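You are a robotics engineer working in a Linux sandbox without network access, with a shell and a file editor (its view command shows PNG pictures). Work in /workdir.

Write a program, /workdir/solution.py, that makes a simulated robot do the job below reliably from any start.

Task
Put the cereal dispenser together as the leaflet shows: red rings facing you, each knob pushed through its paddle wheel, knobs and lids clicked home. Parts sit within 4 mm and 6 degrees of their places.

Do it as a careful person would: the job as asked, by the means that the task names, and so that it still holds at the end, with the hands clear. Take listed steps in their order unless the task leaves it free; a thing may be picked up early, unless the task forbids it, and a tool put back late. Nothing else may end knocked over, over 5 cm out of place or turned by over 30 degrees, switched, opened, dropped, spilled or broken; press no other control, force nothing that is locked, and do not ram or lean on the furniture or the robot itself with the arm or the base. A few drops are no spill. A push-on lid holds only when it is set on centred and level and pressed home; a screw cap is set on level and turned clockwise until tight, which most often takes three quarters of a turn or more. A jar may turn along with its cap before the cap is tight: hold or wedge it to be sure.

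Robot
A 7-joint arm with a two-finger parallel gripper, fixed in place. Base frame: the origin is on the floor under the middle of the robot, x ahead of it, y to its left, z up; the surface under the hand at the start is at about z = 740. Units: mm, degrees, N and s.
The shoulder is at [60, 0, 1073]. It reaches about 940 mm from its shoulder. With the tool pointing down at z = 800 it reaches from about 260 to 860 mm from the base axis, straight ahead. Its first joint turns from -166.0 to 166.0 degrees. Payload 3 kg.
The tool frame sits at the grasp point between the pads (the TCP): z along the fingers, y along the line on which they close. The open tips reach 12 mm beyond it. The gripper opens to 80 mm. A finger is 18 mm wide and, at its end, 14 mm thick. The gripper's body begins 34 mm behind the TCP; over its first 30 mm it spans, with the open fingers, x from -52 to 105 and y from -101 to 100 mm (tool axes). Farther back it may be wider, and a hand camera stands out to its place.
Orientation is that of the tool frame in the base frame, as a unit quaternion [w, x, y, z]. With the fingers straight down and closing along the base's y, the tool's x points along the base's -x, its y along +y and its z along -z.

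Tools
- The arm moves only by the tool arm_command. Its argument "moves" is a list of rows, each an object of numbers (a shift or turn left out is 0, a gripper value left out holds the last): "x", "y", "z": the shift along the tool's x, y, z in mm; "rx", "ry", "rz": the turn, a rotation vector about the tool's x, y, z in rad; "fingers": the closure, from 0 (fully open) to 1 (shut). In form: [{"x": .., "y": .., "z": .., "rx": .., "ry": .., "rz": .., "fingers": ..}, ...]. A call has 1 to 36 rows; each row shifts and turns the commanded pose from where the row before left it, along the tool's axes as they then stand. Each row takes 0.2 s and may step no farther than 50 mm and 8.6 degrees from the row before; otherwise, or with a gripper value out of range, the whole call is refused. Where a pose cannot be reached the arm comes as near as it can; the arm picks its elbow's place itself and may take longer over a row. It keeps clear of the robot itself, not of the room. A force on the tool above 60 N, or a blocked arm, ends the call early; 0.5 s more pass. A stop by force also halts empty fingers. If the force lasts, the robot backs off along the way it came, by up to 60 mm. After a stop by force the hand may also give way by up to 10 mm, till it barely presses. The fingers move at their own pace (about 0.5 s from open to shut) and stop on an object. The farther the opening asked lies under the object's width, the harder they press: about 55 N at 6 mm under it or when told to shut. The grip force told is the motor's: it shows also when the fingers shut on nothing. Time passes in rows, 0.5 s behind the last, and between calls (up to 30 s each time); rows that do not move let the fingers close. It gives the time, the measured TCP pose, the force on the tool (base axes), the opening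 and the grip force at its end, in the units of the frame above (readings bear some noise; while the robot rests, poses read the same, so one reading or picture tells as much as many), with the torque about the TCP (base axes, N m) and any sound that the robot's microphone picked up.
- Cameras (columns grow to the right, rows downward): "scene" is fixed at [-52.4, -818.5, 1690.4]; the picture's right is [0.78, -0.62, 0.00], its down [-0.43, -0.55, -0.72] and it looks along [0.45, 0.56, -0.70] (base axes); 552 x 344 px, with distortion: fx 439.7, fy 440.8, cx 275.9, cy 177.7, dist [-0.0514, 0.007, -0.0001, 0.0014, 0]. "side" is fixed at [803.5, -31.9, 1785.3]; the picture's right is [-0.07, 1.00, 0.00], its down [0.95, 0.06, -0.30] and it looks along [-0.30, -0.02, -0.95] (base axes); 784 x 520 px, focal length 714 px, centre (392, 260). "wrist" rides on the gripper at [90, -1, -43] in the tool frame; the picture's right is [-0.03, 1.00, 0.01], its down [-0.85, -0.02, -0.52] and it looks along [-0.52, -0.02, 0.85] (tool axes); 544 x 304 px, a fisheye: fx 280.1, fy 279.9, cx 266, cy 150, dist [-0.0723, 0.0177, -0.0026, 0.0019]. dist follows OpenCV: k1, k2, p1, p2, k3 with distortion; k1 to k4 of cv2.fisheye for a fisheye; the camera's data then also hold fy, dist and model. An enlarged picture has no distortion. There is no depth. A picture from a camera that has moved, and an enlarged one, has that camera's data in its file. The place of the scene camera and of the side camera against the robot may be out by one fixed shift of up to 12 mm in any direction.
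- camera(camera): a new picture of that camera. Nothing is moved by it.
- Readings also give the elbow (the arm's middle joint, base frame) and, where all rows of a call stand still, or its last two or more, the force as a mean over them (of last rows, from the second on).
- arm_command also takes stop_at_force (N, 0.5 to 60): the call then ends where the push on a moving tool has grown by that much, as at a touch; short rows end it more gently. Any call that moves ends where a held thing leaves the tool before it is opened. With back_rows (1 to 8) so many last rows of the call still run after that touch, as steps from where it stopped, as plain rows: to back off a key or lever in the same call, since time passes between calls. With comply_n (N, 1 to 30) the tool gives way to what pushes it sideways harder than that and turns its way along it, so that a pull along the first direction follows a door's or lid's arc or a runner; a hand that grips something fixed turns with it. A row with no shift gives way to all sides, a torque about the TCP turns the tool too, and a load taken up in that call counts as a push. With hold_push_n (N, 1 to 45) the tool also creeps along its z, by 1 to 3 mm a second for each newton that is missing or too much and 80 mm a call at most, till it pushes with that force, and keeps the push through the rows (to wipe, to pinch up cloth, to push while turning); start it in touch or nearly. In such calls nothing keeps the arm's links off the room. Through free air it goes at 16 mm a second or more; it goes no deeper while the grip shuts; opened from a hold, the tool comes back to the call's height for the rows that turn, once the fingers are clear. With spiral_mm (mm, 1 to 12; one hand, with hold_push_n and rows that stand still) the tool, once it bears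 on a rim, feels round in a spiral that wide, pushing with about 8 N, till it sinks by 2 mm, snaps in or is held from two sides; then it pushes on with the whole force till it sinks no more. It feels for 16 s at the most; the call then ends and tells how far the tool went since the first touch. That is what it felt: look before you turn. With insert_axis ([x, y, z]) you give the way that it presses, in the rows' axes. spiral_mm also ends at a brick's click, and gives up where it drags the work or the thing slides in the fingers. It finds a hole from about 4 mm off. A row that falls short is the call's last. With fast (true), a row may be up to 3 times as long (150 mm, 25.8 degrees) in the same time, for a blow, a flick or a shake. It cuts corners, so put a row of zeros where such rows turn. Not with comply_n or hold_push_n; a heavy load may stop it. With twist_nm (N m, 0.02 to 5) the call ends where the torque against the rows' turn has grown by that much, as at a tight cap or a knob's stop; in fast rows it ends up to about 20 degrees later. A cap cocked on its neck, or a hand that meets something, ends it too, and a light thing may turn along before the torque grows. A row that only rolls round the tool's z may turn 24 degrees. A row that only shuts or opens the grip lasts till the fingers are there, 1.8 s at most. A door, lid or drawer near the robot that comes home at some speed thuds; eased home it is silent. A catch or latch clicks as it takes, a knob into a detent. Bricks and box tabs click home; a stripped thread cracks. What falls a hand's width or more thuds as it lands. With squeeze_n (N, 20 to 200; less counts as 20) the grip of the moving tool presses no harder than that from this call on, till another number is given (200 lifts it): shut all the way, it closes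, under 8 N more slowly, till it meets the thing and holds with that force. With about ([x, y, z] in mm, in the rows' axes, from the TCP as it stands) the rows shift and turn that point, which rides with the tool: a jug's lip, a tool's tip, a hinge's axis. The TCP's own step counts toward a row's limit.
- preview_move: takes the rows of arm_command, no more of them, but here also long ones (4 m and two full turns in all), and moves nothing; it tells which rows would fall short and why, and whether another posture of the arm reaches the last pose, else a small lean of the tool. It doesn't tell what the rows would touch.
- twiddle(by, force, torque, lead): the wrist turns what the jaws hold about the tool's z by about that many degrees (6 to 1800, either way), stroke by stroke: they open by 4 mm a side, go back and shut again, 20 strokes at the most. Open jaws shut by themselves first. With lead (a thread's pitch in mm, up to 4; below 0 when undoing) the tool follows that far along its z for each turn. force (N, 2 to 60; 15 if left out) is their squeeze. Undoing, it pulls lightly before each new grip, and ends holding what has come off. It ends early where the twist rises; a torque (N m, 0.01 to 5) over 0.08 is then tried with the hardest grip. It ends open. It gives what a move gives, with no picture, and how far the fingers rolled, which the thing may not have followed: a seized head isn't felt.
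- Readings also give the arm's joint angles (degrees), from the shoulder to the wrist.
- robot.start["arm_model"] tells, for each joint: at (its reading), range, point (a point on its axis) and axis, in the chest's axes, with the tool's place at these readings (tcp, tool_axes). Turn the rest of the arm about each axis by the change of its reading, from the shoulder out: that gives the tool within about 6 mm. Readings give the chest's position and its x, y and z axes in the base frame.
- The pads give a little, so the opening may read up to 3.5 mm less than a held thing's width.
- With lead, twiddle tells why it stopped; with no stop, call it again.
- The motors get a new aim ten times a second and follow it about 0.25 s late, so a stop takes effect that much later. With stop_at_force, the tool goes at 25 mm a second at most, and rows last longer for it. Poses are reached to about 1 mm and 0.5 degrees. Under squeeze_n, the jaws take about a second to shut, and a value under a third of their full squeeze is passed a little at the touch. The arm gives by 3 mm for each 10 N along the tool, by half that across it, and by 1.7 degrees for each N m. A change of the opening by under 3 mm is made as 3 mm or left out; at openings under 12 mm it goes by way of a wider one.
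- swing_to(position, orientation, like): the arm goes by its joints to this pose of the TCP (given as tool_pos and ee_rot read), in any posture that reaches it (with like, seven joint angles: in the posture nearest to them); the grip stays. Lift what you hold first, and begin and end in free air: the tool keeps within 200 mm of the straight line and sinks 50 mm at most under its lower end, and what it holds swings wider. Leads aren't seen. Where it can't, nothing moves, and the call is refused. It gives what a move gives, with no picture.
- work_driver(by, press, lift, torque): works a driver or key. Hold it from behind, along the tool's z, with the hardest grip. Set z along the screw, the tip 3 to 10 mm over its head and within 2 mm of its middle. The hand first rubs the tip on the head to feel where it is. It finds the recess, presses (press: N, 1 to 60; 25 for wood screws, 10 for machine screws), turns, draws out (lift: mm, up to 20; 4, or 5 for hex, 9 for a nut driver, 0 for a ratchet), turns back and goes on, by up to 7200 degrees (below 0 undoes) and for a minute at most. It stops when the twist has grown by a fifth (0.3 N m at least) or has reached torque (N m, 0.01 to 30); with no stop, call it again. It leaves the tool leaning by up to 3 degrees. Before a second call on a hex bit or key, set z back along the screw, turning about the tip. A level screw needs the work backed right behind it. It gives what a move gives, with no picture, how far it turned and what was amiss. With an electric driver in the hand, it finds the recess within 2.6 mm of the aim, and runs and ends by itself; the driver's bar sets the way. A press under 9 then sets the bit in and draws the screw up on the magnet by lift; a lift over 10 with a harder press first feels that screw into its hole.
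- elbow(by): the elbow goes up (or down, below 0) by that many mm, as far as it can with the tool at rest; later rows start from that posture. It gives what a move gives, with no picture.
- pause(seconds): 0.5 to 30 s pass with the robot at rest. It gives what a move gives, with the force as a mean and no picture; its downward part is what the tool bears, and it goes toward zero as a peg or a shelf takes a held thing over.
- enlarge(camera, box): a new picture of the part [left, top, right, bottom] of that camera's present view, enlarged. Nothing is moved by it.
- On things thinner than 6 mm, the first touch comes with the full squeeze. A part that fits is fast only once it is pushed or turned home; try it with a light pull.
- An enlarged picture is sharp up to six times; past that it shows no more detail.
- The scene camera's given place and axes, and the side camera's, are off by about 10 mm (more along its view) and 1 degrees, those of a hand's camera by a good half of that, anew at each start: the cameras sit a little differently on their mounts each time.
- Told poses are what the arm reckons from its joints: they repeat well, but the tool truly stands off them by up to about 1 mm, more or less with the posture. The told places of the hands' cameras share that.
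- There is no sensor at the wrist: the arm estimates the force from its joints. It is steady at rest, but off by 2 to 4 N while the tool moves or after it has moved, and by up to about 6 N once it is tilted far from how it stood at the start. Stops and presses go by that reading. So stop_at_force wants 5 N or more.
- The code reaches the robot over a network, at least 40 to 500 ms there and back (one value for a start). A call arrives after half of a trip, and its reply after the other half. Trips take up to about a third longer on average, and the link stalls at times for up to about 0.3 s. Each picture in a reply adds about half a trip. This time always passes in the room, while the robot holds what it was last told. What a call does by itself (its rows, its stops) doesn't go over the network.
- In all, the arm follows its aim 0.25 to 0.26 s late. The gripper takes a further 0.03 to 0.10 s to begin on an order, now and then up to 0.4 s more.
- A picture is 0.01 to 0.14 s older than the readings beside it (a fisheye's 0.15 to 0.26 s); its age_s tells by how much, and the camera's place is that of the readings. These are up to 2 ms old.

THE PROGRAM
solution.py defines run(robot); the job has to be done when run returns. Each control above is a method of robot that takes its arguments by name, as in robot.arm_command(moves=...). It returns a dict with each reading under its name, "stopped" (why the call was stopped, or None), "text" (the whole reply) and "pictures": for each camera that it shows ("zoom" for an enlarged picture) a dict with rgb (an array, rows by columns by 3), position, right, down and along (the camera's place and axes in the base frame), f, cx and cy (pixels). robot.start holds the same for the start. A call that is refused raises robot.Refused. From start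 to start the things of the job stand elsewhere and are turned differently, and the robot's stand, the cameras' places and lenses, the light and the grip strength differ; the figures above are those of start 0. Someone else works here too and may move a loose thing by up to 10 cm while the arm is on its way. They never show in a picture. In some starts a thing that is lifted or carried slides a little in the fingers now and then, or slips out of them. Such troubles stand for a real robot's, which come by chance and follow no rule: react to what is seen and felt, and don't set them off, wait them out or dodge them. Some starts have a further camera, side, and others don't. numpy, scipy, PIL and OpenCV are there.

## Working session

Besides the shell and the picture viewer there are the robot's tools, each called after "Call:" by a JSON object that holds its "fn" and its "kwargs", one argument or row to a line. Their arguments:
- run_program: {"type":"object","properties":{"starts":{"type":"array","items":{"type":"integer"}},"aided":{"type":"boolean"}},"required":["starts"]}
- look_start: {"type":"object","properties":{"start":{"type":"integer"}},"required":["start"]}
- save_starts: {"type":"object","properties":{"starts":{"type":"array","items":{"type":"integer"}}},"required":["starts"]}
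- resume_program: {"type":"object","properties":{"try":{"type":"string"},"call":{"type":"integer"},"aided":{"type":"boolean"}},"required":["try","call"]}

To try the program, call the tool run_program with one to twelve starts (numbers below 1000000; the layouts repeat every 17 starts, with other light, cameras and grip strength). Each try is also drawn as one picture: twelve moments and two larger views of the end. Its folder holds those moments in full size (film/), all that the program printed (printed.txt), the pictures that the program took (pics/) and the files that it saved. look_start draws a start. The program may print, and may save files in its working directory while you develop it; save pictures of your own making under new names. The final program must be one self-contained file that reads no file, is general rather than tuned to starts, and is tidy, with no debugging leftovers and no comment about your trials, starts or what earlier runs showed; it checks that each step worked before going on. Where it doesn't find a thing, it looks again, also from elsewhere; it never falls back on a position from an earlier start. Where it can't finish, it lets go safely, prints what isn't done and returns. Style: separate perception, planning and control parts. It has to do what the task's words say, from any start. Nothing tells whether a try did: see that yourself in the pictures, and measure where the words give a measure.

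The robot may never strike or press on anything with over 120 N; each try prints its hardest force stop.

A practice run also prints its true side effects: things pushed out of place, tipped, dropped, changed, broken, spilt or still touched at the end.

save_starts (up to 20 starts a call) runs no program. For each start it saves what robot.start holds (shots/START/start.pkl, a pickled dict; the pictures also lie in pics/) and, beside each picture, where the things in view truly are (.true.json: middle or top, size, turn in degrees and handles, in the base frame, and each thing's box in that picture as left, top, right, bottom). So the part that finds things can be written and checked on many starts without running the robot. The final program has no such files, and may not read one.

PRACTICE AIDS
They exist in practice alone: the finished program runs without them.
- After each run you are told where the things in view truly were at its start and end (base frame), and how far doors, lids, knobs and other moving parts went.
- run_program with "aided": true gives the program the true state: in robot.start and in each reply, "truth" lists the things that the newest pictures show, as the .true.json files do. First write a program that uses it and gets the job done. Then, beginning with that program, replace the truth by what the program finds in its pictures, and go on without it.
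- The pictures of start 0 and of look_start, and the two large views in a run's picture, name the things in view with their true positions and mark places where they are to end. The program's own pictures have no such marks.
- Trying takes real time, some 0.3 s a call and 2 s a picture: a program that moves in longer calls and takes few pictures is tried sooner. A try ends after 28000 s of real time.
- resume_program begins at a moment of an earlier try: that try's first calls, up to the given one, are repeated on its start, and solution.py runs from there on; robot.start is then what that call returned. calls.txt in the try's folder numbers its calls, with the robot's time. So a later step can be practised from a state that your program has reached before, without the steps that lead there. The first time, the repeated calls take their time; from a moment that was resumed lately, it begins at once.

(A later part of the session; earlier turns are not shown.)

```bash
cd /workdir && cat src/m_job*
```

```text
# ======================================================================================================
# The job
# ======================================================================================================

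PATIENCE = 7  # setbacks at one step after which the job is given up


class Job:
    def __init__(self, robot):
        self.arm, self.scene = Arm(robot), Scene()
        self.vision = Vision(robot, self.arm, self.scene)
        self.planner = Planner(robot.start, self.scene, self.vision)
        self.handler = Handler(self.arm, self.scene, self.vision, self.planner)
        self.troubles = Setback, robot.Refused
        self.stand = None

    # ------------------------------------------------------------------------------------------ finding

    def survey(self, spots, yaw=0.0):
        """Whole pictures of these spots on the table."""
        self.arm.set_fingers(14)
        return [self.vision.snap() for x, y in spots if self.handler.look_at(np.array([x, y, self.scene.table]), yaw)]

    def survey_along_wall(self):
        """Whole pictures from close to the wall, from where a pale part beside it shows against the table."""
        wall = self.scene.wall
        spots = carry(wall, [(inv(wall)[0, 3] + ahead, -150, 0) for ahead in (520, 700, 880)])
        return [self.vision.snap() for spot in spots if self.handler.look_at(spot, heading(wall) - bearing(spot))]

    def find_stand(self):
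        for reach in (520, 640, 420):
            pictures = self.survey([(reach, y) for y in (-180, 60, 300)])
            of_fingers = [self.vision.snap_fingers()]
            self.arm.set_fingers(60)
            of_fingers.append(self.vision.snap_fingers())
            self.arm.set_fingers(80)
            stand = Part(STAND, plan_matches(self.vision.views(pictures), STAND, STAND.lies[0], self.scene, 1)[0][1], 0)
            for yaw, slant, height in ((-55, 40, 290), (0, 42, 330), (75, 30, 320), (170, 22, 350)):
                if self.handler.look_at(carry(stand.pose, (0, 0, 58)), yaw, slant, height):
                    pictures.append(self.vision.snap_part(stand))
            if self.vision.calibrate(stand, pictures, of_fingers):
                self.stand = stand
                self.scene.parts.append(stand)
                self.scene.bound([carry(stand.pose, circle(450, 0))])
                return
        raise Setback("the stand was not found")

    def find_stand_again(self):
        self.arm.set_fingers(80)
        if not any(self.handler.look_at(self.scene.middle(self.stand), yaw, 35) and self.vision.track_stand(self.stand)
                   for yaw in (0, 50, -50)):
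            raise Setback("the stand was not found")

    def find_parts(self):
        """Looks for the loose parts where they were last, then searches the table until none is missing."""
        scene = self.scene
        known = [part for part in scene.parts if part.side is None]
        scene.parts = [part for part in scene.parts if part.side is not None]
        last_seen = [part.pose[:2, 3] for part in known if not self.adopt(replace(part))]
        spots = np.array([(150, 380), (0, 320), (-170, 300), (-170, 0), (-170, -260), (0, -240)])
        for yaw, wider in ((0, 1.0), (30, 1.3), (-30, 0.7)):
            if not scene.missing():
                break
            pictures = self.survey([*last_seen, *self.stand.pose[:2, 3] + wider * spots], yaw)
            if len(scene.parts) == 1:
                scene.wall = table_end(self.vision.views(pictures), self.stand.pose[:3, 3])
            elif HOPPER in scene.missing():
                pictures += self.survey_along_wall()
            for kind in sorted(scene.missing(), key=lambda kind: -np.ptp(kind.bulk[:, 2])):
                for part in self.vision.candidates(kind, pictures, fallen=bool(known or yaw))[:5]:
                    self.adopt(part)
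        scene.note_layout()
        if scene.missing():
            raise Setback("not found: " + ", ".join(kind.name for kind in scene.missing()))

    def adopt(self, part):
        """Adds a thing to the known parts if a closer look shows that it is a missing one. Tells whether it did."""
        scene = self.scene
        wanted = part.kind in scene.missing() and scene.may_hold(part.kind, scene.middle(part))
        if wanted and self.confirm(part) and scene.may_hold(part.kind, scene.middle(part)):
            scene.parts.append(part)
        return part in scene.parts

    def confirm(self, part):
        """Looks at a loose part from two sides, and round a standing chute until its ring shows."""
        middle, top = self.scene.middle(part), self.scene.top(part) - self.scene.table
        looks = (self.vision.snap_part(part, 1.3) for yaw in (-55, 15, 100, -125, 170)
                 if self.handler.look_at(middle, yaw, 30, max(340, top + 220)))
        pictures = list(islice(looks, 2))
        if not (pictures and self.vision.identify(part, pictures)):
            return False
        if part.kind is CHUTE and lean(part.pose) < 45:
            return self.vision.face_ring(part, chain(pictures, looks))
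        return True

    # ------------------------------------------------------------------------------------------ the steps

    def turn_stand(self):
        """Turns the stand's front toward the robot, above its neighbours and clear of what is behind it."""
        handler, stand = self.handler, self.stand
        plan = self.planner.plan_fitting([stand], stand.pose @ turn("z", 180))
        handler.expect(plan, "the stand cannot be reached")
        handler.pick(stand, plan[1])
        aloft = handler.origin @ shift(110, 0, 60)
        for yaw in (0, 180):
            handler.travel(aloft @ turn("z", yaw) @ inv(self.scene.in_hand))
        handler.put_down(handler.origin @ turn("z", 180))
        self.find_stand_again()

    def fit_tray(self, side, turned):
        """Sets the tray between the rails, half way in, and slides it home with the open fingers."""
        arm, handler, scene, stand = self.arm, self.handler, self.scene, self.stand
        handler.travel(stand.pose @ shift(-130, 0, 150) @ turned @ handler.grip.tool)
        handler.sight(stand)
        goal = scene.seat(TRAY, side) @ shift(-50 * scene.scale) @ turned
        back = pose(-70 * stand.pose[:3, 0])
        handler.creep(shift(z=34) @ back @ goal @ inv(scene.in_hand))
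        handler.creep(shift(z=34) @ goal @ inv(scene.in_hand))
        handler.set_in(goal, 7)
        handler.release()
        handler.go(shift(z=30) @ pose(-15 * stand.pose[:3, 0]) @ arm.aim)
        arm.set_fingers(80)
        pusher = stand.pose @ hand((-64 * scene.scale - 11, 0, 16 * scene.scale + 18), 0, 20)
        handler.go(shift(z=25) @ back @ pusher)
        handler.creep(back @ pusher)
        arm.move(pose(2 * stand.pose[:3, 0]) @ pusher, pace=4, stop_at_force=7)
        handler.go(pose(-30 * stand.pose[:3, 0] + 20 * UP) @ pusher)

    def fit_chute(self, side, turned):
        self.handler.lower(self.handler.bring(side, turned), 20)
        self.handler.release()

    def fit_wheel(self, side, turned):
        """A wheel that is let go high up may wedge, so it is evened down with a finger on each end."""
        arm, handler, scene = self.arm, self.handler, self.scene
        drop = handler.grip.drop
        handler.lower(shift(z=drop) @ handler.bring(side, turned), 37 - drop)
        handler.go(shift(z=1) @ arm.aim)
        handler.release()
        if drop > 10:
            handler.back_off()
            arm.set_fingers(32 * scene.scale)
            pusher = scene.seat(WHEEL, side) @ hand((0, 0, 22.5 * scene.scale + 9), 90)
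            handler.hover(pusher)
            arm.move(pusher, pace=3, stop_at_force=8)

    def fit_knob(self, side, turned):
        arm, handler, scene = self.arm, self.handler, self.scene
        goal = handler.bring(side, turned)
        ahead, length = goal[:3, 0], 50.4 * scene.scale
        handler.go(goal @ shift(-length - 20, 0, 45) @ inv(scene.in_hand))
        handler.hold_at(goal @ shift(-length - 12))
        outside, tool = arm.aim, goal @ inv(scene.in_hand)

        def left():
            return (tool[:3, 3] - arm.pose[:3, 3]) @ ahead

        arm.clicked = False
        for _ in range(3):
            arm.move(pose(left() * ahead) @ arm.aim, pace=2, stop_at_force=6)
            handler.check_hold()
            if left() < 6:
                break
            arm.feel_in(ahead, 6)
        if left() > 6 or not handler.press_home(ahead, (10, 16, 25, 45)):
            handler.go(pose((outside[:3, 3] - arm.aim[:3, 3]) @ ahead * ahead) @ arm.aim, pace=4)
            raise Setback("the knob does not click home")
        handler.release()

    def fit_hopper(self, side, turned):
        self.handler.lower(self.handler.bring(side, turned), 8)
        self.handler.release()

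    def fit_lid(self, side, turned):
        handler = self.handler
        goal = handler.bring(side, turned)
        self.arm.clicked = False
        handler.lower(shift(z=2) @ goal, 7)
        handler.expect(handler.press_home(-UP, (20, 35, 50)), "the lid does not click home")
        handler.release()

    def fetch(self, kind, seat):
        """Takes up a part for that seat, after setting it up or making room. Gives how it will be turned there."""
        handler, loose = self.handler, self.scene.of_kind(kind, [None])
        for _ in range(5):
            if plan := self.planner.plan_fitting(loose, seat):
                handler.pick(*plan[:2])
                return plan[2]
            (part, grip, turned), spot = self.planner.plan_making_room(loose[0], seat)
            handler.pick(part, grip)
            handler.put_down(spot @ turned)
            self.arm.set_fingers(80)
            handler.expect(self.confirm(part), f"the {part.kind.name} is not where it was put")
        raise Setback(f"the {kind.name} cannot be reached")

    def sits(self, part):
        """Looks from up to three sides whether a part is in its seat."""
        middle, height = self.scene.middle(part), self.scene.top(part) - self.scene.table + 220
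        return any(self.handler.look_at(middle, yaw, 20, height) and self.vision.is_seated(part) for yaw in (0, 60, -60))

    def install(self, kind, side):
        handler, scene = self.handler, self.scene
        clicks = kind in (KNOB, LID)
        for part, spin in product(scene.of_kind(kind, [None]), kind.spins[:1] if kind is CHUTE else kind.spins):
            if not clicks and max(gap(part.pose @ spin, scene.seat(kind, side))) < 3:
                part.pose, part.side = scene.seat(kind, side), side
                return
        turned = self.fetch(kind, scene.seat(kind, side) @ shift(-50 * (kind is TRAY)))
        part = scene.held
        {TRAY: self.fit_tray, CHUTE: self.fit_chute, WHEEL: self.fit_wheel, KNOB: self.fit_knob,
         HOPPER: self.fit_hopper, LID: self.fit_lid}[kind](side, turned)
        part.pose, part.side = scene.seat(kind, side), side
        handler.back_off()
        handler.hover(self.arm.aim)
        self.arm.set_fingers(80)
        if not (clicks or self.vision.is_seated(part) or self.sits(part)):
            part.side = None
            raise Setback(f"the {kind.name} is not in its place")

    # ------------------------------------------------------------------------------------------ the whole

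    def still_to_do(self):
        sides = {STAND: [0], TRAY: [0], KNOB: [1, -1], LID: [1, -1]}
        return [(kind, side) for kind in KINDS for side in sides.get(kind, [-1, 1]) if not self.scene.of_kind(kind, [side])]

    def take_stock(self):
        """Finds the stand and the parts. A hopper that is no longer on its chute counts as loose again."""
        self.find_stand_again() if self.stand else self.find_stand()
        for hopper in self.scene.of_kind(HOPPER, [-1, 1]):
            if not self.scene.of_kind(LID, [hopper.side]) and not self.sits(hopper):
                hopper.side = None
        self.find_parts()

    def assemble(self):
        """Takes the leaflet's steps. After a setback it empties the hand, looks at everything again and goes on."""
        setbacks = Counter()
        while self.still_to_do() and max(setbacks.values(), default=0) < PATIENCE:
            try:
                if setbacks:
                    self.handler.empty_hand()
                self.take_stock()
                if self.stand.pose[:2, 0] @ self.stand.pose[:2, 3] < 0:
                    self.turn_stand()
                for kind, side in self.still_to_do():
                    self.install(kind, side)
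            except self.troubles as trouble:
                print(f"Setback: {trouble}.")
                setbacks[len(self.still_to_do())] += 1

    def finish(self):
        """Lets go, takes the hand clear of the work, and tells what is not done."""
        with suppress(*self.troubles):
            self.handler.empty_hand()
        with suppress(*self.troubles):
            if self.scene.held:
                self.handler.set_down_here()
            self.handler.travel(hand((380, 0, self.scene.table + 430)))
        left = [kind.name + ("", " (left)", " (right)")[side] for kind, side in self.still_to_do()]
        print("Not done: " + ", ".join(left) + "." if left else "The dispenser is put together.")


def run(robot):
    job = Job(robot)
    job.assemble()
    job.finish()
```

```bash
cd /workdir && grep -n '^==\|^!!' runs/033_start40/log.txt | cut -c1-140 | head -40; cat dev/tail.py | head -120
```

```text
73:== crumb tray 0
99:== chute -1
125:== chute 1
151:== paddle wheel -1
185:== paddle wheel 1
221:== wing knob 1
235:!! SETBACK bring/sight the chute is not where it was
279:== wing knob 1
307:== wing knob -1
320:!! SETBACK bring/sight the chute is not where it was
358:== wing knob -1
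371:!! SETBACK bring/sight the chute is not where it was
411:== wing knob -1
425:!! SETBACK bring/sight the chute is not where it was
464:== wing knob -1
478:!! SETBACK bring/sight the chute is not where it was
520:== wing knob -1
533:!! REFUSED swing_to {'position': array([737.2,  53.8, 928.1]), 'orientation': array([-0. ,  1. , -0.1, -0. ]), 'like': array([   4.5,   
542:!! SETBACK bring/sight the chute is not where it was
583:== wing knob -1
597:!! SETBACK bring/sight the chute is not where it was
635:== wing knob -1
650:!! SETBACK bring/sight the chute is not where it was


# ---- development logging (not part of the final program)
import pickle, time, traceback, sys
np.set_printoptions(precision=1, suppress=True, linewidth=200)
_L=[]; _PICS=[]; _JOB=[None]
def _log(*a): _L.append(' '.join(str(x) for x in a))
def _where():
    f=sys._getframe(2); n=[]
    while f:
        if isinstance(f.f_locals.get('self'),(Job,Handler)) and f.f_code.co_name not in('assemble','go','expect','<listcomp>','<genexpr>','_inst'): n.append(f.f_code.co_name)
        f=f.f_back
    return '/'.join(n[:2][::-1])
class _Robot:
    def __init__(s,r): s.r=r; s.start=r.start; s.Refused=r.Refused; s.n=0; s.q=None; s.truth=None
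    def __getattr__(s,name):
        def call(**k):
            try: r=getattr(s.r,name)(**k); s.n+=1
            except s.Refused as e:
                _log('!! REFUSED',name,{a:np.round(b,2) for a,b in k.items() if a!='moves'},e,'from',s.q); raise
            s.q=r.get('joint angles',s.q)
            if r.get('pictures'): s.truth=r.get('truth')
            if 'tool_pos' in r:
                extra=[l for l in r['text'].split('\n') if l and not l.startswith(('time','tool_pos','ee_rot','contact_f','torque','width','finger_f','joint','elbow','chest','mean','stops so'))]
                if name!='pause' or extra or norm(r['contact_force'])>5:
                    _log(f"  {s.n} t{r['time']:.0f} {_where()} {name[:5]}",' '.join(f'{a[:4]}{b:.0f}' for a,b in k.items() if a not in('moves','position','orientation','like','seconds','insert_axis')),r['tool_pos'],'F',r['contact_force'],'w',r['width'],' | '.join(e[:75] for e in extra))
            return r
        return call
_measure=Vision.measure
def _m(self,part,pictures,spread,frame=None):
    sup,found=_measure(self,part,pictures,spread,frame)
    if len(pictures)<=2 and not (sys._getframe(1).f_code.co_name=='track_held' and spread is GRIPPED and len(sys._getframe(1).f_locals['fits'])<12) and sys._getframe(1).f_code.co_name not in('track_stand','identify','candidates'):
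      for p in pictures:
        cam=p.tool@self.mount; im=p.rgb[...,::-1].copy()
        for P,col in ((part.pose,(0,0,255)),(found,(0,255,255))):
            pl=self.scene.sized(inv(cam)@P); pts,_=Sight(p,part.kind.shape,None,self.scene.in_the_way(part,cam)).visible(pl,8*norm(pl[:3,3])/p.focal)
            for u in p.project(carry(pl,pts)): cv2.circle(im,tuple(np.rint(u*16).astype(int).tolist()),12,col,-1,cv2.LINE_AA,4)
        i=len(_PICS); fr=part.pose if frame is None else frame
        cv2.putText(im,f'{i} {part.kind.name} {sup:.2f}',(5,20),0,.7,(0,255,255),2); cv2.imwrite(f'o{i:03d}.jpg',im)
        sc=self.scene
        _PICS.append(dict(data={k:v for k,v in p.data.items() if k!='rgb'},png=cv2.imencode('.png',p.rgb)[1],tool=p.tool,fingers=p.fingers,mount=self.mount,kind=part.kind.name,pose=part.pose,found=found,spread=spread,frame=frame,sup=sup,where=_where(),scale=sc.scale,table=sc.table,others=[(o.kind.name,o.pose,o.side) for o in sc.parts if o is not part],truth=self.robot.truth,held=part is sc.held))
      _log(f'    o{i} {part.kind.name}{"*" if part is sc.held else ""} sup {sup:.2f}',step_between(fr,found@inv(p.tool@sc.in_hand if part is sc.held else part.pose)@fr),'at',found[:3,3],f'{heading(found):.1f}')
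    return sup,found
Vision.measure=_m
_identify=Vision.identify
def _id(self,part,pictures):
    before=part.pose; ok=_identify(self,part,pictures); lie,fr=self.scene.lie_of(part)
    if pictures: self.measure(part,pictures,(.01,.01,0,0,0,0)); _PICS[-1]['before']=before
    _log('   id',part.kind.name,ok,'lie',part.kind.lies.index(lie),f'lean {lean(fr):.0f} floor {fr[2,3]-self.scene.table:.0f}'); return ok
Vision.identify=_id
_install=Job.install
def _inst(self,kind,side):
    _log('==',kind.name,side)
    return _install(self,kind,side)
Job.install=_inst
_te=table_end
def table_end(v,m):
    F=_te(v,m); _log('wall',round(heading(F),1),'robot',round(-inv(F)[1,3])); return F
_init=Setback.__init__
def _si(self,*a):
    _init(self,*a); _log('!! SETBACK',_where(),a[0])
    global PATIENCE
    if sum('not found' in l for l in _L)>=2: PATIENCE=0
Setback.__init__=_si
_run=run
def run(robot):
    t=time.process_time()
    try: _run(_Robot(robot))
    except Exception: _log(traceback.format_exc()); print(traceback.format_exc()[-90:])
    finally:
        _log('cpu',time.process_time()-t); open('log.txt','w').write('\n'.join(_L)+'\n')
        w=robot.start['pictures']['wrist']; pickle.dump(dict(pics=_PICS,whole=w),open('fits.pkl','wb'))
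```

```bash
cd /workdir && cat src/l_handler* src/k_arm*
```

```text
class Handler:
    """Takes the hand along planned routes and handles parts, checking each move by sight and touch."""

    def __init__(self, arm, scene, vision, planner):
        self.arm, self.scene, self.vision, self.planner = arm, scene, vision, planner
        self.grip = None  # by which the held part was taken
        self.origin = None  # where it stood

    def go(self, target, pace=30.0, **options):
        """A straight move through free air."""
        if max(gap(self.arm.aim, target)) > 0.05:
            self.expect(self.arm.move(target, pace, **options), "the arm was stopped on its way")

    def creep(self, target):
        """A straight move close to the work, which a touch ends."""
        self.go(target, pace=5, stop_at_force=8)

    def back_off(self):
        """Lifts the held part, or draws the empty fingers back. A folded arm that meets its base leans away from it."""
        arm = self.arm
        target = shift(z=HOVER) @ arm.aim if self.scene.held else arm.aim @ BACK
        arrived = arm.move(target, pace=15)
        if gap(arm.pose, target)[0] > 8 and arm.joints[3] > 160:
            pivot = upright(arm.aim[:3, 3], bearing(arm.aim[:3, 3]))
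            arm.move(pivot @ turn("y", 25) @ inv(pivot) @ arm.aim, pace=4)
            arrived = arm.move(shift(z=HOVER) @ arm.aim, pace=15)
        self.expect(arrived, "the arm was stopped on its way")

    def swing(self, target, joints):
        """A move by the joints through free air; in short stages if the arm finds no way in one."""
        arm = self.arm
        try:
            self.expect(arm.swing(target, joints), "the arm was stopped on its way")
        except arm.robot.Refused:
            for stage in np.linspace(arm.joints, joints, 2 + int(np.abs(joints - arm.joints).max() / 20))[1:]:
                with suppress(arm.robot.Refused):
                    self.expect(arm.swing(self.planner.kinematics.forward(stage)[0], stage), "the arm was stopped")
            self.go(target)

    def travel(self, target):
        first, before, after, last = self.planner.route(self.arm.aim, self.arm.joints, target, self.arm.opening)
        self.go(first[0])
        self.go(before[0])
        self.swing(*after)
        self.go(last[0], stop_at_force=12)
        self.go(target, stop_at_force=12)

    def hover(self, tool, height=HOVER):
        raised, _ = self.planner.above(tool, height)
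        self.expect(raised is not None, "the arm does not reach there")
        self.travel(raised)

    def look_at(self, point, yaw=0.0, slant=24.0, height=SURVEY_HEIGHT):
        """Points the camera at a place, turned by yaw from looking outward. Tells whether it could."""
        view = self.planner.viewpoint(point, bearing(point) + yaw, slant, height)
        if view is not None:
            self.travel(view)
        return view is not None

    def check_hold(self):
        scene, part = self.scene, self.scene.held
        if part and self.arm.opening < self.grip.width / 2:
            part.pose = self.arm.pose @ scene.in_hand
            scene.held = scene.in_hand = None
            scene.let_fall(part)
            raise Setback(f"the {part.kind.name} slipped out of the fingers")

    def expect(self, condition, otherwise):
        self.check_hold()
        if not condition:
            raise Setback(otherwise)

    def sight(self, part):
        seen = self.vision.track_held() if part is self.scene.held else self.vision.track(part, FINE)
        self.expect(seen, f"the {part.kind.name} is not where it was")

    def pick(self, part, grip):
        arm, scene = self.arm, self.scene
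        self.planner.tried.append(part.pose @ grip.tool)
        arm.set_fingers(80)
        self.hover(part.pose @ grip.tool @ BACK)
        self.sight(part)
        arm.set_fingers(grip.opening)
        self.creep(part.pose @ grip.tool @ BACK)
        self.sight(part)
        arm.move(part.pose @ grip.tool, pace=3, stop_at_force=8)
        short = step_between(arm.pose, part.pose @ grip.tool)[:3]
        self.grip, self.origin = grip, part.pose
        if norm(short) < 4:
            arm.set_fingers(0)
        least, most = max(grip.width / 2, 0.96 * grip.width - 3.5), 1.04 * grip.width + 1.6
        if norm(short) >= 4 or not least < arm.opening < most:
            raise Setback(f"the fingers missed the {part.kind.name}")
        scene.held, scene.in_hand = part, pose(short * (1, 0, 1)) @ inv(grip.tool)
        self.back_off()

    def bring(self, side, turned):
        """Carries the held part over its seat and looks at the part that takes it. Gives the pose of the seat."""
        scene, part = self.scene, self.scene.held
        host, tool = scene.host(part.kind, side), scene.seat(part.kind, side) @ turned @ inv(scene.in_hand)
        self.travel(self.planner.view_past_load(host, tool, self.arm.opening))
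        self.sight(host)
        self.sight(part)
        return scene.seat(part.kind, side) @ turned

    def hold_at(self, place):
        """Takes the held part to that pose, and makes sure by sight that it is there."""
        scene = self.scene
        self.creep(place @ inv(scene.in_hand))
        self.sight(scene.held)
        self.creep(place @ inv(scene.in_hand))

    def lower(self, goal, depth):
        """Lines the held part up over a seat of that depth and sets it in."""
        height = (self.arm.aim @ self.scene.in_hand)[2, 3] - goal[2, 3]
        self.creep(shift(z=max(height - 20, depth + 25)) @ goal @ inv(self.scene.in_hand))
        self.hold_at(shift(z=depth + 8) @ goal)
        self.set_in(goal, 3.5)

    def set_in(self, goal, tolerance):
        """Takes the held part down to its seat, giving way to the rim, and feels for the seat if it stops short."""
        arm, part, tool = self.arm, self.scene.held, goal @ inv(self.scene.in_hand)
        arm.move(shift(z=0 if self.grip.drop else -5) @ tool, pace=3, stop_at_force=12, comply_n=3)
        self.check_hold()
        if arm.pose[2, 3] > tool[2, 3] + tolerance:
            arm.feel_in(-UP, 12)
        self.expect(arm.pose[2, 3] < tool[2, 3] + tolerance, f"the {part.kind.name} does not go into its seat")

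    def press_home(self, direction, forces):
        """Pushes the held part along the direction, harder each time, until it clicks. Tells whether it did."""
        arm = self.arm
        for force in forces:
            if not arm.clicked:
                arm.move(pose((3 + 0.45 * (force + arm.force @ direction)) * direction) @ arm.aim, pace=2,
                         stop_at_force=max(6, force + arm.force @ direction))
                self.check_hold()
        arm.move(arm.pose, pace=4)
        return arm.clicked

    def release(self):
        scene = self.scene
        scene.held.pose = self.arm.pose @ scene.in_hand
        scene.held = scene.in_hand = None
        self.arm.set_fingers(self.grip.opening)

    def put_down(self, goal):
        """Sets the held part on the table."""
        arm, scene, part = self.arm, self.scene, self.scene.held
        self.planner.tried.append(goal @ self.grip.tool)
        self.hover(goal @ self.grip.tool, 60)
        self.vision.track_held()
        tool = goal @ inv(scene.in_hand)
        self.creep(shift(z=30) @ tool)
        arm.move(shift(z=-6) @ tool, pace=3, stop_at_force=8 + max(0, -arm.force[2]))
        self.check_hold()
        self.release()
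        part.pose = goal
        self.back_off()

    def set_down_here(self):
        """Lowers the held part onto whatever is under it, and lets go."""
        arm = self.arm
        arm.move(shift(z=self.scene.table - arm.aim[2, 3]) @ arm.aim, pace=5, stop_at_force=8 + max(0, -arm.force[2]))
        self.release()
        self.back_off()

    def empty_hand(self):
        """Puts back what the hand holds, and takes it up from the work."""
        if not self.scene.held and self.grip and self.arm.opening < self.grip.opening - 3:
            self.arm.set_fingers(self.grip.opening)
        with suppress(Setback):
            self.back_off()
        if self.scene.held:
            self.put_down(self.origin)
        raised, _ = self.planner.above(self.arm.aim, max(0, self.scene.table + 260 - self.arm.aim[2, 3]))
        if raised is not None:
            self.go(raised, pace=15)


# ======================================================================================================
# Control
# ======================================================================================================

class Setback(Exception):
    """A step did not go as planned."""


class Arm:
    """Moves the tool to poses in the base frame. It tracks the commanded pose, from which rows are counted."""

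    def __init__(self, robot):
        self.robot = robot
        self.clicked = False
        self._note(robot.start)
        self.aim = self.pose.copy()

    def _note(self, reply):
        axes = Rotation.from_quat(np.roll(reply["ee_rot"], -1)).as_matrix()
        self.pose = pose(reply["tool_pos"], axes)
        self.joints = np.array(reply["joint angles"])
        self.force = np.array(reply["contact_force"])
        self.opening = reply["width"]
        self.clicked |= any(sound in reply["text"] for sound in ("snap", "click"))
        self.rested = False
        return not reply["stopped"]

    def _rows(self, target, pace):
        step = step_between(self.aim, target)
        count = max(1, int(np.ceil(max(norm(step[:3]) / pace, norm(step[3:]) / min(8.0, pace)))))
        rows = []
        for done in range(count):
            way = nudge(step * done / count)[:3, :3].T @ step[:3]
            rows.append(dict(zip(("x", "y", "z", "rx", "ry", "rz"), (np.r_[way, np.radians(step[3:])] / count).tolist())))
        return rows

    def move(self, target, pace=30.0, **options):
        """Goes straight to the pose, by pace mm a row. Tells whether it got there without being stopped."""
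        rows = self._rows(target, pace)
        arrived = all(self._note(self.robot.arm_command(moves=rows[first:first + 36], **options))
                      for first in range(0, len(rows), 36))
        distance, angle = gap(self.pose, target)
        on_course = arrived and distance < 3 + 0.6 * norm(self.force) and angle < 5
        self.aim = target.copy() if on_course and "comply_n" not in options else self.pose.copy()
        return arrived and distance < 15 + 0.5 * norm(self.force)

    def swing(self, target, joints):
        """Goes to the pose by the joints, into the given posture."""
        quaternion = np.roll(Rotation.from_matrix(target[:3, :3]).as_quat(), 1)
        arrived = self._note(self.robot.swing_to(position=target[:3, 3].tolist(), orientation=quaternion.tolist(),
                                                 like=joints.tolist()))
        self.aim = target.copy() if arrived else self.pose.copy()
        return arrived

    def feel_in(self, direction, force):
        """Feels for a seat in a spiral while pushing along the direction."""
        axis = self.aim[:3, :3].T @ direction
        self._note(self.robot.arm_command(moves=[{"z": 0}] * 4, hold_push_n=force, spiral_mm=4, insert_axis=axis.tolist()))
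        self.aim = self.pose.copy()

    def set_fingers(self, opening, **options):
        closure = float(np.clip(1 - opening / 80, 0, 1))
        self._note(self.robot.arm_command(moves=[{"fingers": closure}], **options))

    def rest(self):
        """Lets the arm settle, so that pictures and forces are those of the pose that it tells."""
        if not self.rested:
            self._note(self.robot.pause(seconds=0.5))
            self.rested = True
```

```bash
cd /workdir && sed -n '185,325p' runs/033_start40/log.txt | cut -c1-190
```

```text
== paddle wheel 1
  241 t368 fetch/pick arm_c  [696.7, -58.4, 983.5] F [2.6, 0.5, 0.1] w 79.9 
  242 t371 travel/swing swing  [579.8, 333.9, 849.2] F [3.9, 0.3, 0.2] w 79.9 
  243 t375 hover/travel arm_c stop12 [582.3, 405.5, 849.0] F [2.7, -1.4, 0.1] w 79.9 
    o50 paddle wheel sup 0.79 [-0.4  0.1  0.4  0.   0.   0. ] at [599.7 408.7 763.4] 11.5
  246 t377 fetch/pick arm_c  [582.1, 405.5, 849.2] F [2.6, -1.6, 0.2] w 52.8 
  247 t380 pick/creep arm_c stop8 [582.4, 405.4, 804.2] F [3.9, -1.4, -1.2] w 52.8 
    o51 paddle wheel sup 0.80 [ 0.  -0.2  0.   0.   0.   0. ] at [599.7 408.6 763.4] 11.6
  250 t384 fetch/pick arm_c stop8 [582.7, 405.3, 763.5] F [3.6, -2.0, -0.6] w 52.8 
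  251 t385 fetch/pick arm_c  [582.7, 405.2, 763.4] F [3.7, -2.1, -0.3] w 41.2 
  252 t387 pick/back_off arm_c  [582.4, 405.0, 808.7] F [2.8, -0.4, -1.3] w 41.2 
  253 t388 bring/travel arm_c  [582.0, 405.1, 898.3] F [3.8, 1.7, -0.6] w 41.2 
  254 t389 bring/travel arm_c  [580.0, 333.9, 899.4] F [2.9, -1.0, 0.1] w 41.2 
  255 t392 travel/swing swing  [694.6, 50.0, 963.8] F [2.7, 0.2, 1.5] w 41.2 
    o52 chute sup 0.76 [ 0.5 -0.  -0.3  0.   0.   0.9] at [712.4  46.1 823.9] -8.1
    o53 paddle wheel* sup 0.80 [-0.3  0.  -0.1 -0.  -0.  -0.3] at [711.9  47.7 963.9] -8.5
    o54 paddle wheel* sup 0.80 [-0.3  0.  -0.1 -0.  -0.1 -0.4] at [711.8  47.8 963.9] -8.4
  259 t396 lower/creep arm_c stop8 [694.9, 47.8, 943.6] F [2.9, 0.7, 1.2] w 41.2 
  260 t398 hold_at/creep arm_c stop8 [694.5, 48.9, 913.1] F [5.2, -1.0, 1.9] w 41.2 
  261 t399 hold_at/sight pause  [694.5, 48.9, 913.3] F [5.2, -0.9, 1.7] w 41.2 
    o55 paddle wheel* sup 0.82 [-0.  -0.   0.  -0.   0.3  0. ] at [711.9  46.8 913. ] -8.0
    o56 paddle wheel* sup 0.82 [-0.1 -0.   0.1 -0.   0.4  0.1] at [711.9  46.8 913. ] -8.1
  263 t400 hold_at/creep arm_c stop8 [694.5, 48.9, 913.3] F [5.4, -0.9, 1.8] w 41.2 
  264 t402 lower/set_in arm_c stop12 comp3 [694.6, 48.8, 894.3] F [4.5, 0.2, 1.7] w 41.2 
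  265 t403 install/fit_wheel arm_c  [694.7, 48.8, 895.4] F [4.5, 0.1, 1.4] w 41.2 
  266 t404 fit_wheel/release arm_c  [694.7, 48.8, 895.4] F [4.6, 0.0, 1.7] w 53.1 
  267 t406 fit_wheel/back_off arm_c  [694.2, 48.8, 935.3] F [3.7, -0.2, -0.1] w 53.1 
  268 t406 install/fit_wheel arm_c  [694.4, 48.8, 935.3] F [3.7, -0.2, -0.2] w 30.0 
  269 t408 hover/travel arm_c  [694.9, 48.5, 964.9] F [1.4, 0.7, -0.4] w 30.0 
  270 t410 travel/swing swing  [712.5, 46.4, 965.0] F [3.2, -0.3, -1.6] w 30.0 
  271 t412 hover/travel arm_c stop12 [712.8, 46.6, 943.5] F [2.9, -0.1, -0.1] w 30.0 
  272 t416 install/fit_wheel arm_c stop8 [713.0, 46.1, 900.2] F [3.4, 0.1, 2.2] w 30.0 
  273 t417 install/back_off arm_c  [712.4, 46.1, 938.8] F [2.4, -0.6, -0.3] w 30.0 
  274 t418 travel/swing swing  [712.2, 46.0, 982.6] F [2.8, 0.2, -2.5] w 30.0 
  275 t419 install arm_c  [712.2, 46.0, 983.0] F [2.7, 0.2, -2.6] w 79.9 
    o57 paddle wheel sup 0.78 [-0.3 -0.8 -0.8 -0.  -0.  -0.2] at [711.9  45.3 867.2] -8.3
== wing knob 1
  278 t421 fetch/pick arm_c  [712.2, 46.0, 983.0] F [2.7, 0.0, -2.6] w 79.9 
  279 t425 travel/swing swing  [465.1, -137.7, 862.8] F [4.0, -0.9, -1.3] w 79.9 
  280 t427 hover/travel arm_c stop12 [441.0, -130.6, 832.6] F [3.1, -1.8, -1.2] w 79.9 
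    o58 wing knob sup 0.73 [ 0.4  0.3  0.1  0.   0.  -0.1] at [ 439.8 -131.1  742.8] 11.3
  283 t430 fetch/pick arm_c  [441.1, -130.6, 832.7] F [3.1, -1.8, -1.1] w 50.2 
  284 t432 pick/creep arm_c stop8 [441.4, -130.9, 787.0] F [3.8, -0.8, -0.3] w 50.2 
    o59 wing knob sup 0.74 [ 0.1 -0.1  0.   0.   0.   0. ] at [ 439.9 -131.2  742.9] 11.3
  287 t437 fetch/pick arm_c stop8 [441.2, -130.9, 746.9] F [4.6, -1.7, 0.1] w 50.2 
  288 t438 fetch/pick arm_c  [441.1, -131.0, 746.9] F [4.5, -1.8, 0.3] w 38.6 
  289 t440 pick/back_off arm_c  [441.3, -130.9, 791.5] F [3.7, -1.2, -0.5] w 38.6 
  290 t442 bring/travel arm_c  [441.4, -131.1, 883.0] F [3.0, -2.2, -0.7] w 38.6 
  291 t446 travel/swing swing  [704.6, 87.4, 927.1] F [4.1, -2.2, 0.8] w 38.6 
    o60 chute sup 0.24 [ 4.3 -0.2 -0.6  0.   0.   1.1] at [716.6  45.2 823.4] -7.0
!! SETBACK bring/sight the chute is not where it was
  294 t449 empty_hand/back_off arm_c  [704.5, 87.3, 971.5] F [3.4, -2.2, -0.9] w 38.6 
  295 t452 travel/swing swing  [465.6, -137.9, 868.1] F [3.7, -1.6, 1.2] w 38.6 
  296 t455 hover/travel arm_c stop12 [441.8, -130.3, 808.0] F [2.1, -1.7, -1.3] w 38.6 
    o61 wing knob* sup 0.75 [-1.1 -0.   0.1  0.2 -0.1  0.4] at [ 439.8 -131.4  803.8] 10.9
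    o62 wing knob* sup 0.75 [-1.2 -0.   0.1  0.2 -0.2  0.4] at [ 439.7 -131.4  803.7] 10.9
  299 t459 put_down/creep arm_c stop8 [442.4, -130.6, 776.7] F [2.1, -1.2, -1.4] w 38.6 
  300 t462 empty_hand/put_down arm_c stop9 [442.9, -130.4, 747.0] F [4.3, 0.1, -0.8] w 38.6 stopped in row 12: the force on the tool changed by as much as was asked; t
  301 t463 put_down/release arm_c  [442.8, -130.4, 747.0] F [4.1, -0.1, -0.6] w 49.8 
  302 t464 put_down/back_off arm_c  [441.8, -130.3, 786.7] F [3.9, -0.4, -1.1] w 49.8 
  303 t469 empty_hand arm_c  [441.8, -131.3, 994.7] F [4.2, -0.7, -0.6] w 49.8 
  304 t470 take_stock/find_stand_again arm_c  [441.9, -131.2, 994.5] F [4.0, -0.6, -0.3] w 79.9 
  305 t475 travel/swing swing  [535.3, -22.9, 1099.9] F [2.5, 0.1, -0.2] w 79.9 
    o63 stand sup 0.47 [0.1 0.1 0.  0.  0.  0. ] at [716.6   4.5 734.7] -7.4
  309 t481 travel/swing swing  [610.1, 332.1, 1029.3] F [4.7, -2.1, -0.2] w 79.9 
  310 t485 look_at/travel arm_c stop12 [612.9, 382.2, 1030.0] F [3.7, -1.6, -1.7] w 79.9 
  313 t487 look_at/travel arm_c  [610.2, 331.8, 1029.1] F [4.6, 0.8, -0.2] w 79.9 
  314 t490 travel/swing swing  [639.1, 282.0, 1029.4] F [5.1, -1.4, -2.0] w 79.9 
  315 t491 adopt/confirm pause  [639.2, 282.1, 1029.5] F [5.1, -1.3, -2.0] w 79.9 
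    o65 hopper sup 0.55 [ 0. -0.  0.  0.  0.  0.] at [697.3 351.7 734.7] 11.9
   id hopper True lie 0 lean 0 floor 0
  317 t495 travel/swing swing  [764.7, 320.4, 1033.7] F [4.7, -0.7, -0.9] w 79.9 
  320 t498 travel/swing swing  [769.1, 197.0, 1090.4] F [5.3, -1.4, 1.2] w 79.9 
  321 t500 adopt/confirm pause  [769.7, 197.8, 1090.0] F [5.5, -1.2, 1.6] w 79.9 
    o67 hopper sup 0.66 [-0.  0.  0.  0.  0.  0.] at [865.3 278.4 734.8] 40.6
   id hopper True lie 0 lean 0 floor 0
  323 t504 travel/swing swing  [543.5, -87.8, 1023.4] F [5.7, -1.5, -1.4] w 79.9 
  324 t506 adopt/confirm pause  [543.8, -87.5, 1023.4] F [5.6, -1.6, -1.4] w 79.9 
  326 t508 travel/swing swing  [475.4, -202.7, 1023.1] F [2.7, 0.8, -0.6] w 79.9 
    o69 lid sup 0.75 [-0.  0.  0.  0.  0.  0.] at [ 591.9 -193.4  734.9] -13.3
   id lid True lie 0 lean 0 floor 0
  329 t514 travel/swing swing  [656.4, -134.0, 1023.1] F [4.6, -0.1, -1.2] w 79.9 
  332 t518 travel/swing swing  [586.8, -249.2, 1023.6] F [5.0, -0.1, -1.5] w 79.9 
  333 t519 adopt/confirm pause  [586.5, -249.0, 1023.3] F [4.9, 0.1, -1.7] w 79.9 
    o71 lid sup 0.72 [0. 0. 0. 0. 0. 0.] at [ 702.7 -241.3  735.2] 35.4
   id lid True lie 0 lean 0 floor 1
  335 t523 travel/swing swing  [401.8, -22.6, 1023.3] F [4.6, -1.0, 0.6] w 79.9 
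  338 t527 travel/swing swing  [337.5, -142.0, 1023.2] F [2.0, -1.5, 0.7] w 79.9 
    o73 wing knob sup 0.59 [-0.  0.  0.  0.  0.  0.] at [ 440.9 -131.6  742.5] 11.3
   id wing knob True lie 0 lean 0 floor 1
  341 t533 travel/swing swing  [420.2, -130.2, 1023.1] F [2.1, 0.3, 0.1] w 79.9 
  344 t537 travel/swing swing  [330.7, -233.0, 1022.7] F [3.4, -0.7, 0.7] w 79.9 
    o75 wing knob sup 0.63 [-0.  0.  0.  0.  0. -0.] at [ 434.1 -251.8  742.5] 22.6
   id wing knob True lie 0 lean 0 floor 1
== wing knob 1
  347 t540 fetch/pick arm_c  [331.0, -232.9, 1022.7] F [3.1, -0.8, 0.9] w 79.9 
  348 t544 travel/swing swing  [436.2, -250.7, 832.4] F [3.5, 0.8, 0.6] w 79.9 
    o76 wing knob sup 0.74 [0.4 0.4 0.4 0.  0.  0. ] at [ 434.3 -251.3  742.9] 22.6
  351 t547 fetch/pick arm_c  [436.1, -250.7, 832.5] F [3.5, 1.0, 0.5] w 49.8 
  352 t549 pick/creep arm_c stop8 [436.1, -251.4, 788.0] F [3.9, -1.5, -0.6] w 49.8 
    o77 wing knob sup 0.74 [-0.2 -0.  -0.2  0.   0.   0. ] at [ 434.1 -251.4  742.7] 22.6
  355 t554 fetch/pick arm_c stop8 [436.2, -250.9, 746.9] F [2.8, -1.0, -0.7] w 49.8 
  356 t556 fetch/pick arm_c  [436.2, -251.0, 746.9] F [2.9, -1.0, -0.5] w 38.6 
  357 t557 pick/back_off arm_c  [435.7, -251.2, 791.7] F [3.7, 0.7, -0.3] w 38.6 
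  358 t560 bring/travel arm_c  [513.5, -296.1, 942.6] F [2.2, -0.4, -1.5] w 38.6 
  359 t567 travel/swing swing  [719.7, 95.6, 942.8] F [3.8, -0.9, -0.8] w 38.6 
  360 t568 bring/travel arm_c stop12 [719.9, 95.8, 927.0] F [3.4, -1.5, -0.6] w 38.6 
    o78 chute sup 0.70 [-0.3 -1.   0.2  0.   0.  -0.6] at [725.8  55.2 823.7] -7.2
    o79 wing knob* sup 0.76 [-0.3 -0.   0.1  0.1  0.1  0.2] at [717.7  95.8 922.5] -7.0
    o80 wing knob* sup 0.75 [-0.3 -0.   0.1  0.2  0.1  0.2] at [717.7  95.8 922.5] -7.0
  364 t572 install/fit_knob arm_c  [617.1, 68.6, 917.7] F [4.3, 0.6, 0.2] w 38.6 
  365 t574 hold_at/creep arm_c stop8 [625.6, 67.8, 872.2] F [4.1, -0.8, -0.9] w 38.6 
    o81 wing knob* sup 0.78 [-0.1 -0.   0.   0.1 -0.1  0.1] at [623.4  67.5 867.6] -7.1
    o82 wing knob* sup 0.79 [-0.1  0.   0.   0.1 -0.1  0. ] at [623.4  67.5 867.6] -7.1
  368 t577 hold_at/creep arm_c stop8 [625.5, 67.7, 872.2] F [4.1, -0.8, -0.8] w 38.6 
  369 t584 install/fit_knob arm_c stop6 [683.8, 60.8, 872.3] F [4.3, 0.9, -0.2] w 38.6 heard: snap | stopped in row 30: the force on the tool changed by as much as was asked; t
  370 t585 fit_knob/press_home arm_c  [683.8, 60.8, 872.3] F [4.3, 0.9, -0.4] w 38.6 
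  371 t586 fit_knob/release arm_c  [683.8, 60.8, 872.3] F [5.0, 1.0, -0.4] w 49.8 
  372 t587 install/back_off arm_c  [684.5, 60.5, 912.3] F [4.9, 0.7, -0.2] w 49.8 
  373 t588 hover/travel arm_c  [683.6, 61.0, 941.8] F [4.9, -0.8, -0.6] w 49.8 
  374 t588 travel/swing swing  [684.1, 61.1, 957.3] F [5.1, -2.2, -0.4] w 49.8 
  375 t590 install arm_c  [684.3, 61.1, 957.3] F [5.0, -1.9, -0.3] w 79.9 
== wing knob -1
  376 t590 fetch/pick arm_c  [684.3, 61.1, 957.4] F [5.0, -1.9, -0.3] w 79.9 
  377 t593 travel/swing swing  [443.0, -131.3, 832.6] F [2.9, -0.9, 0.1] w 79.9 
    o83 wing knob sup 0.72 [ 0.1  0.2  0.2  0.   0.  -0.1] at [ 441.  -131.4  742.7] 11.3
  380 t595 fetch/pick arm_c  [443.1, -131.3, 832.6] F [2.8, -1.1, 0.0] w 49.8 
  381 t597 pick/creep arm_c stop8 [443.3, -131.1, 787.7] F [2.4, 2.4, -0.4] w 49.8 
    o84 wing knob sup 0.73 [-0.1  0.3  0.1  0.   0.   0. ] at [ 440.9 -131.1  742.8] 11.3
  384 t602 fetch/pick arm_c stop8 [442.5, -131.1, 748.4] F [5.2, -0.1, 1.0] w 49.8 
  385 t604 fetch/pick arm_c  [442.5, -131.1, 748.5] F [5.4, -0.1, 1.0] w 38.6 
  386 t605 pick/back_off arm_c  [442.9, -130.9, 793.0] F [5.3, -2.3, -1.6] w 38.6 
  387 t608 bring/travel arm_c  [443.0, -131.9, 883.5] F [2.8, -3.0, -0.8] w 38.6 
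  388 t612 travel/swing swing  [706.3, -7.8, 928.3] F [3.7, -1.6, 0.2] w 38.6 
    o85 chute sup 0.28 [ 0.3 -1.2  0.6  0.   0.  -1. ] at [713.2 -49.8 824.1] -8.5
!! SETBACK bring/sight the chute is not where it was
  391 t614 empty_hand/back_off arm_c  [705.8, -8.4, 972.7] F [2.5, -1.3, -0.8] w 38.6 
  392 t617 travel/swing swing  [442.7, -130.6, 838.1] F [3.5, -1.2, -1.9] w 38.6 
  393 t619 hover/travel arm_c stop12 [442.6, -130.3, 807.3] F [1.5, -1.7, -0.4] w 38.6 
    o86 wing knob* sup 0.75 [-0.7 -0.   0.1  0.1 -0.4  0.1] at [ 440.4 -130.9  801.9] 11.1
    o87 wing knob* sup 0.75 [-0.8 -0.   0.1  0.1 -0.5  0.1] at [ 440.3 -131.   801.9] 11.1
```

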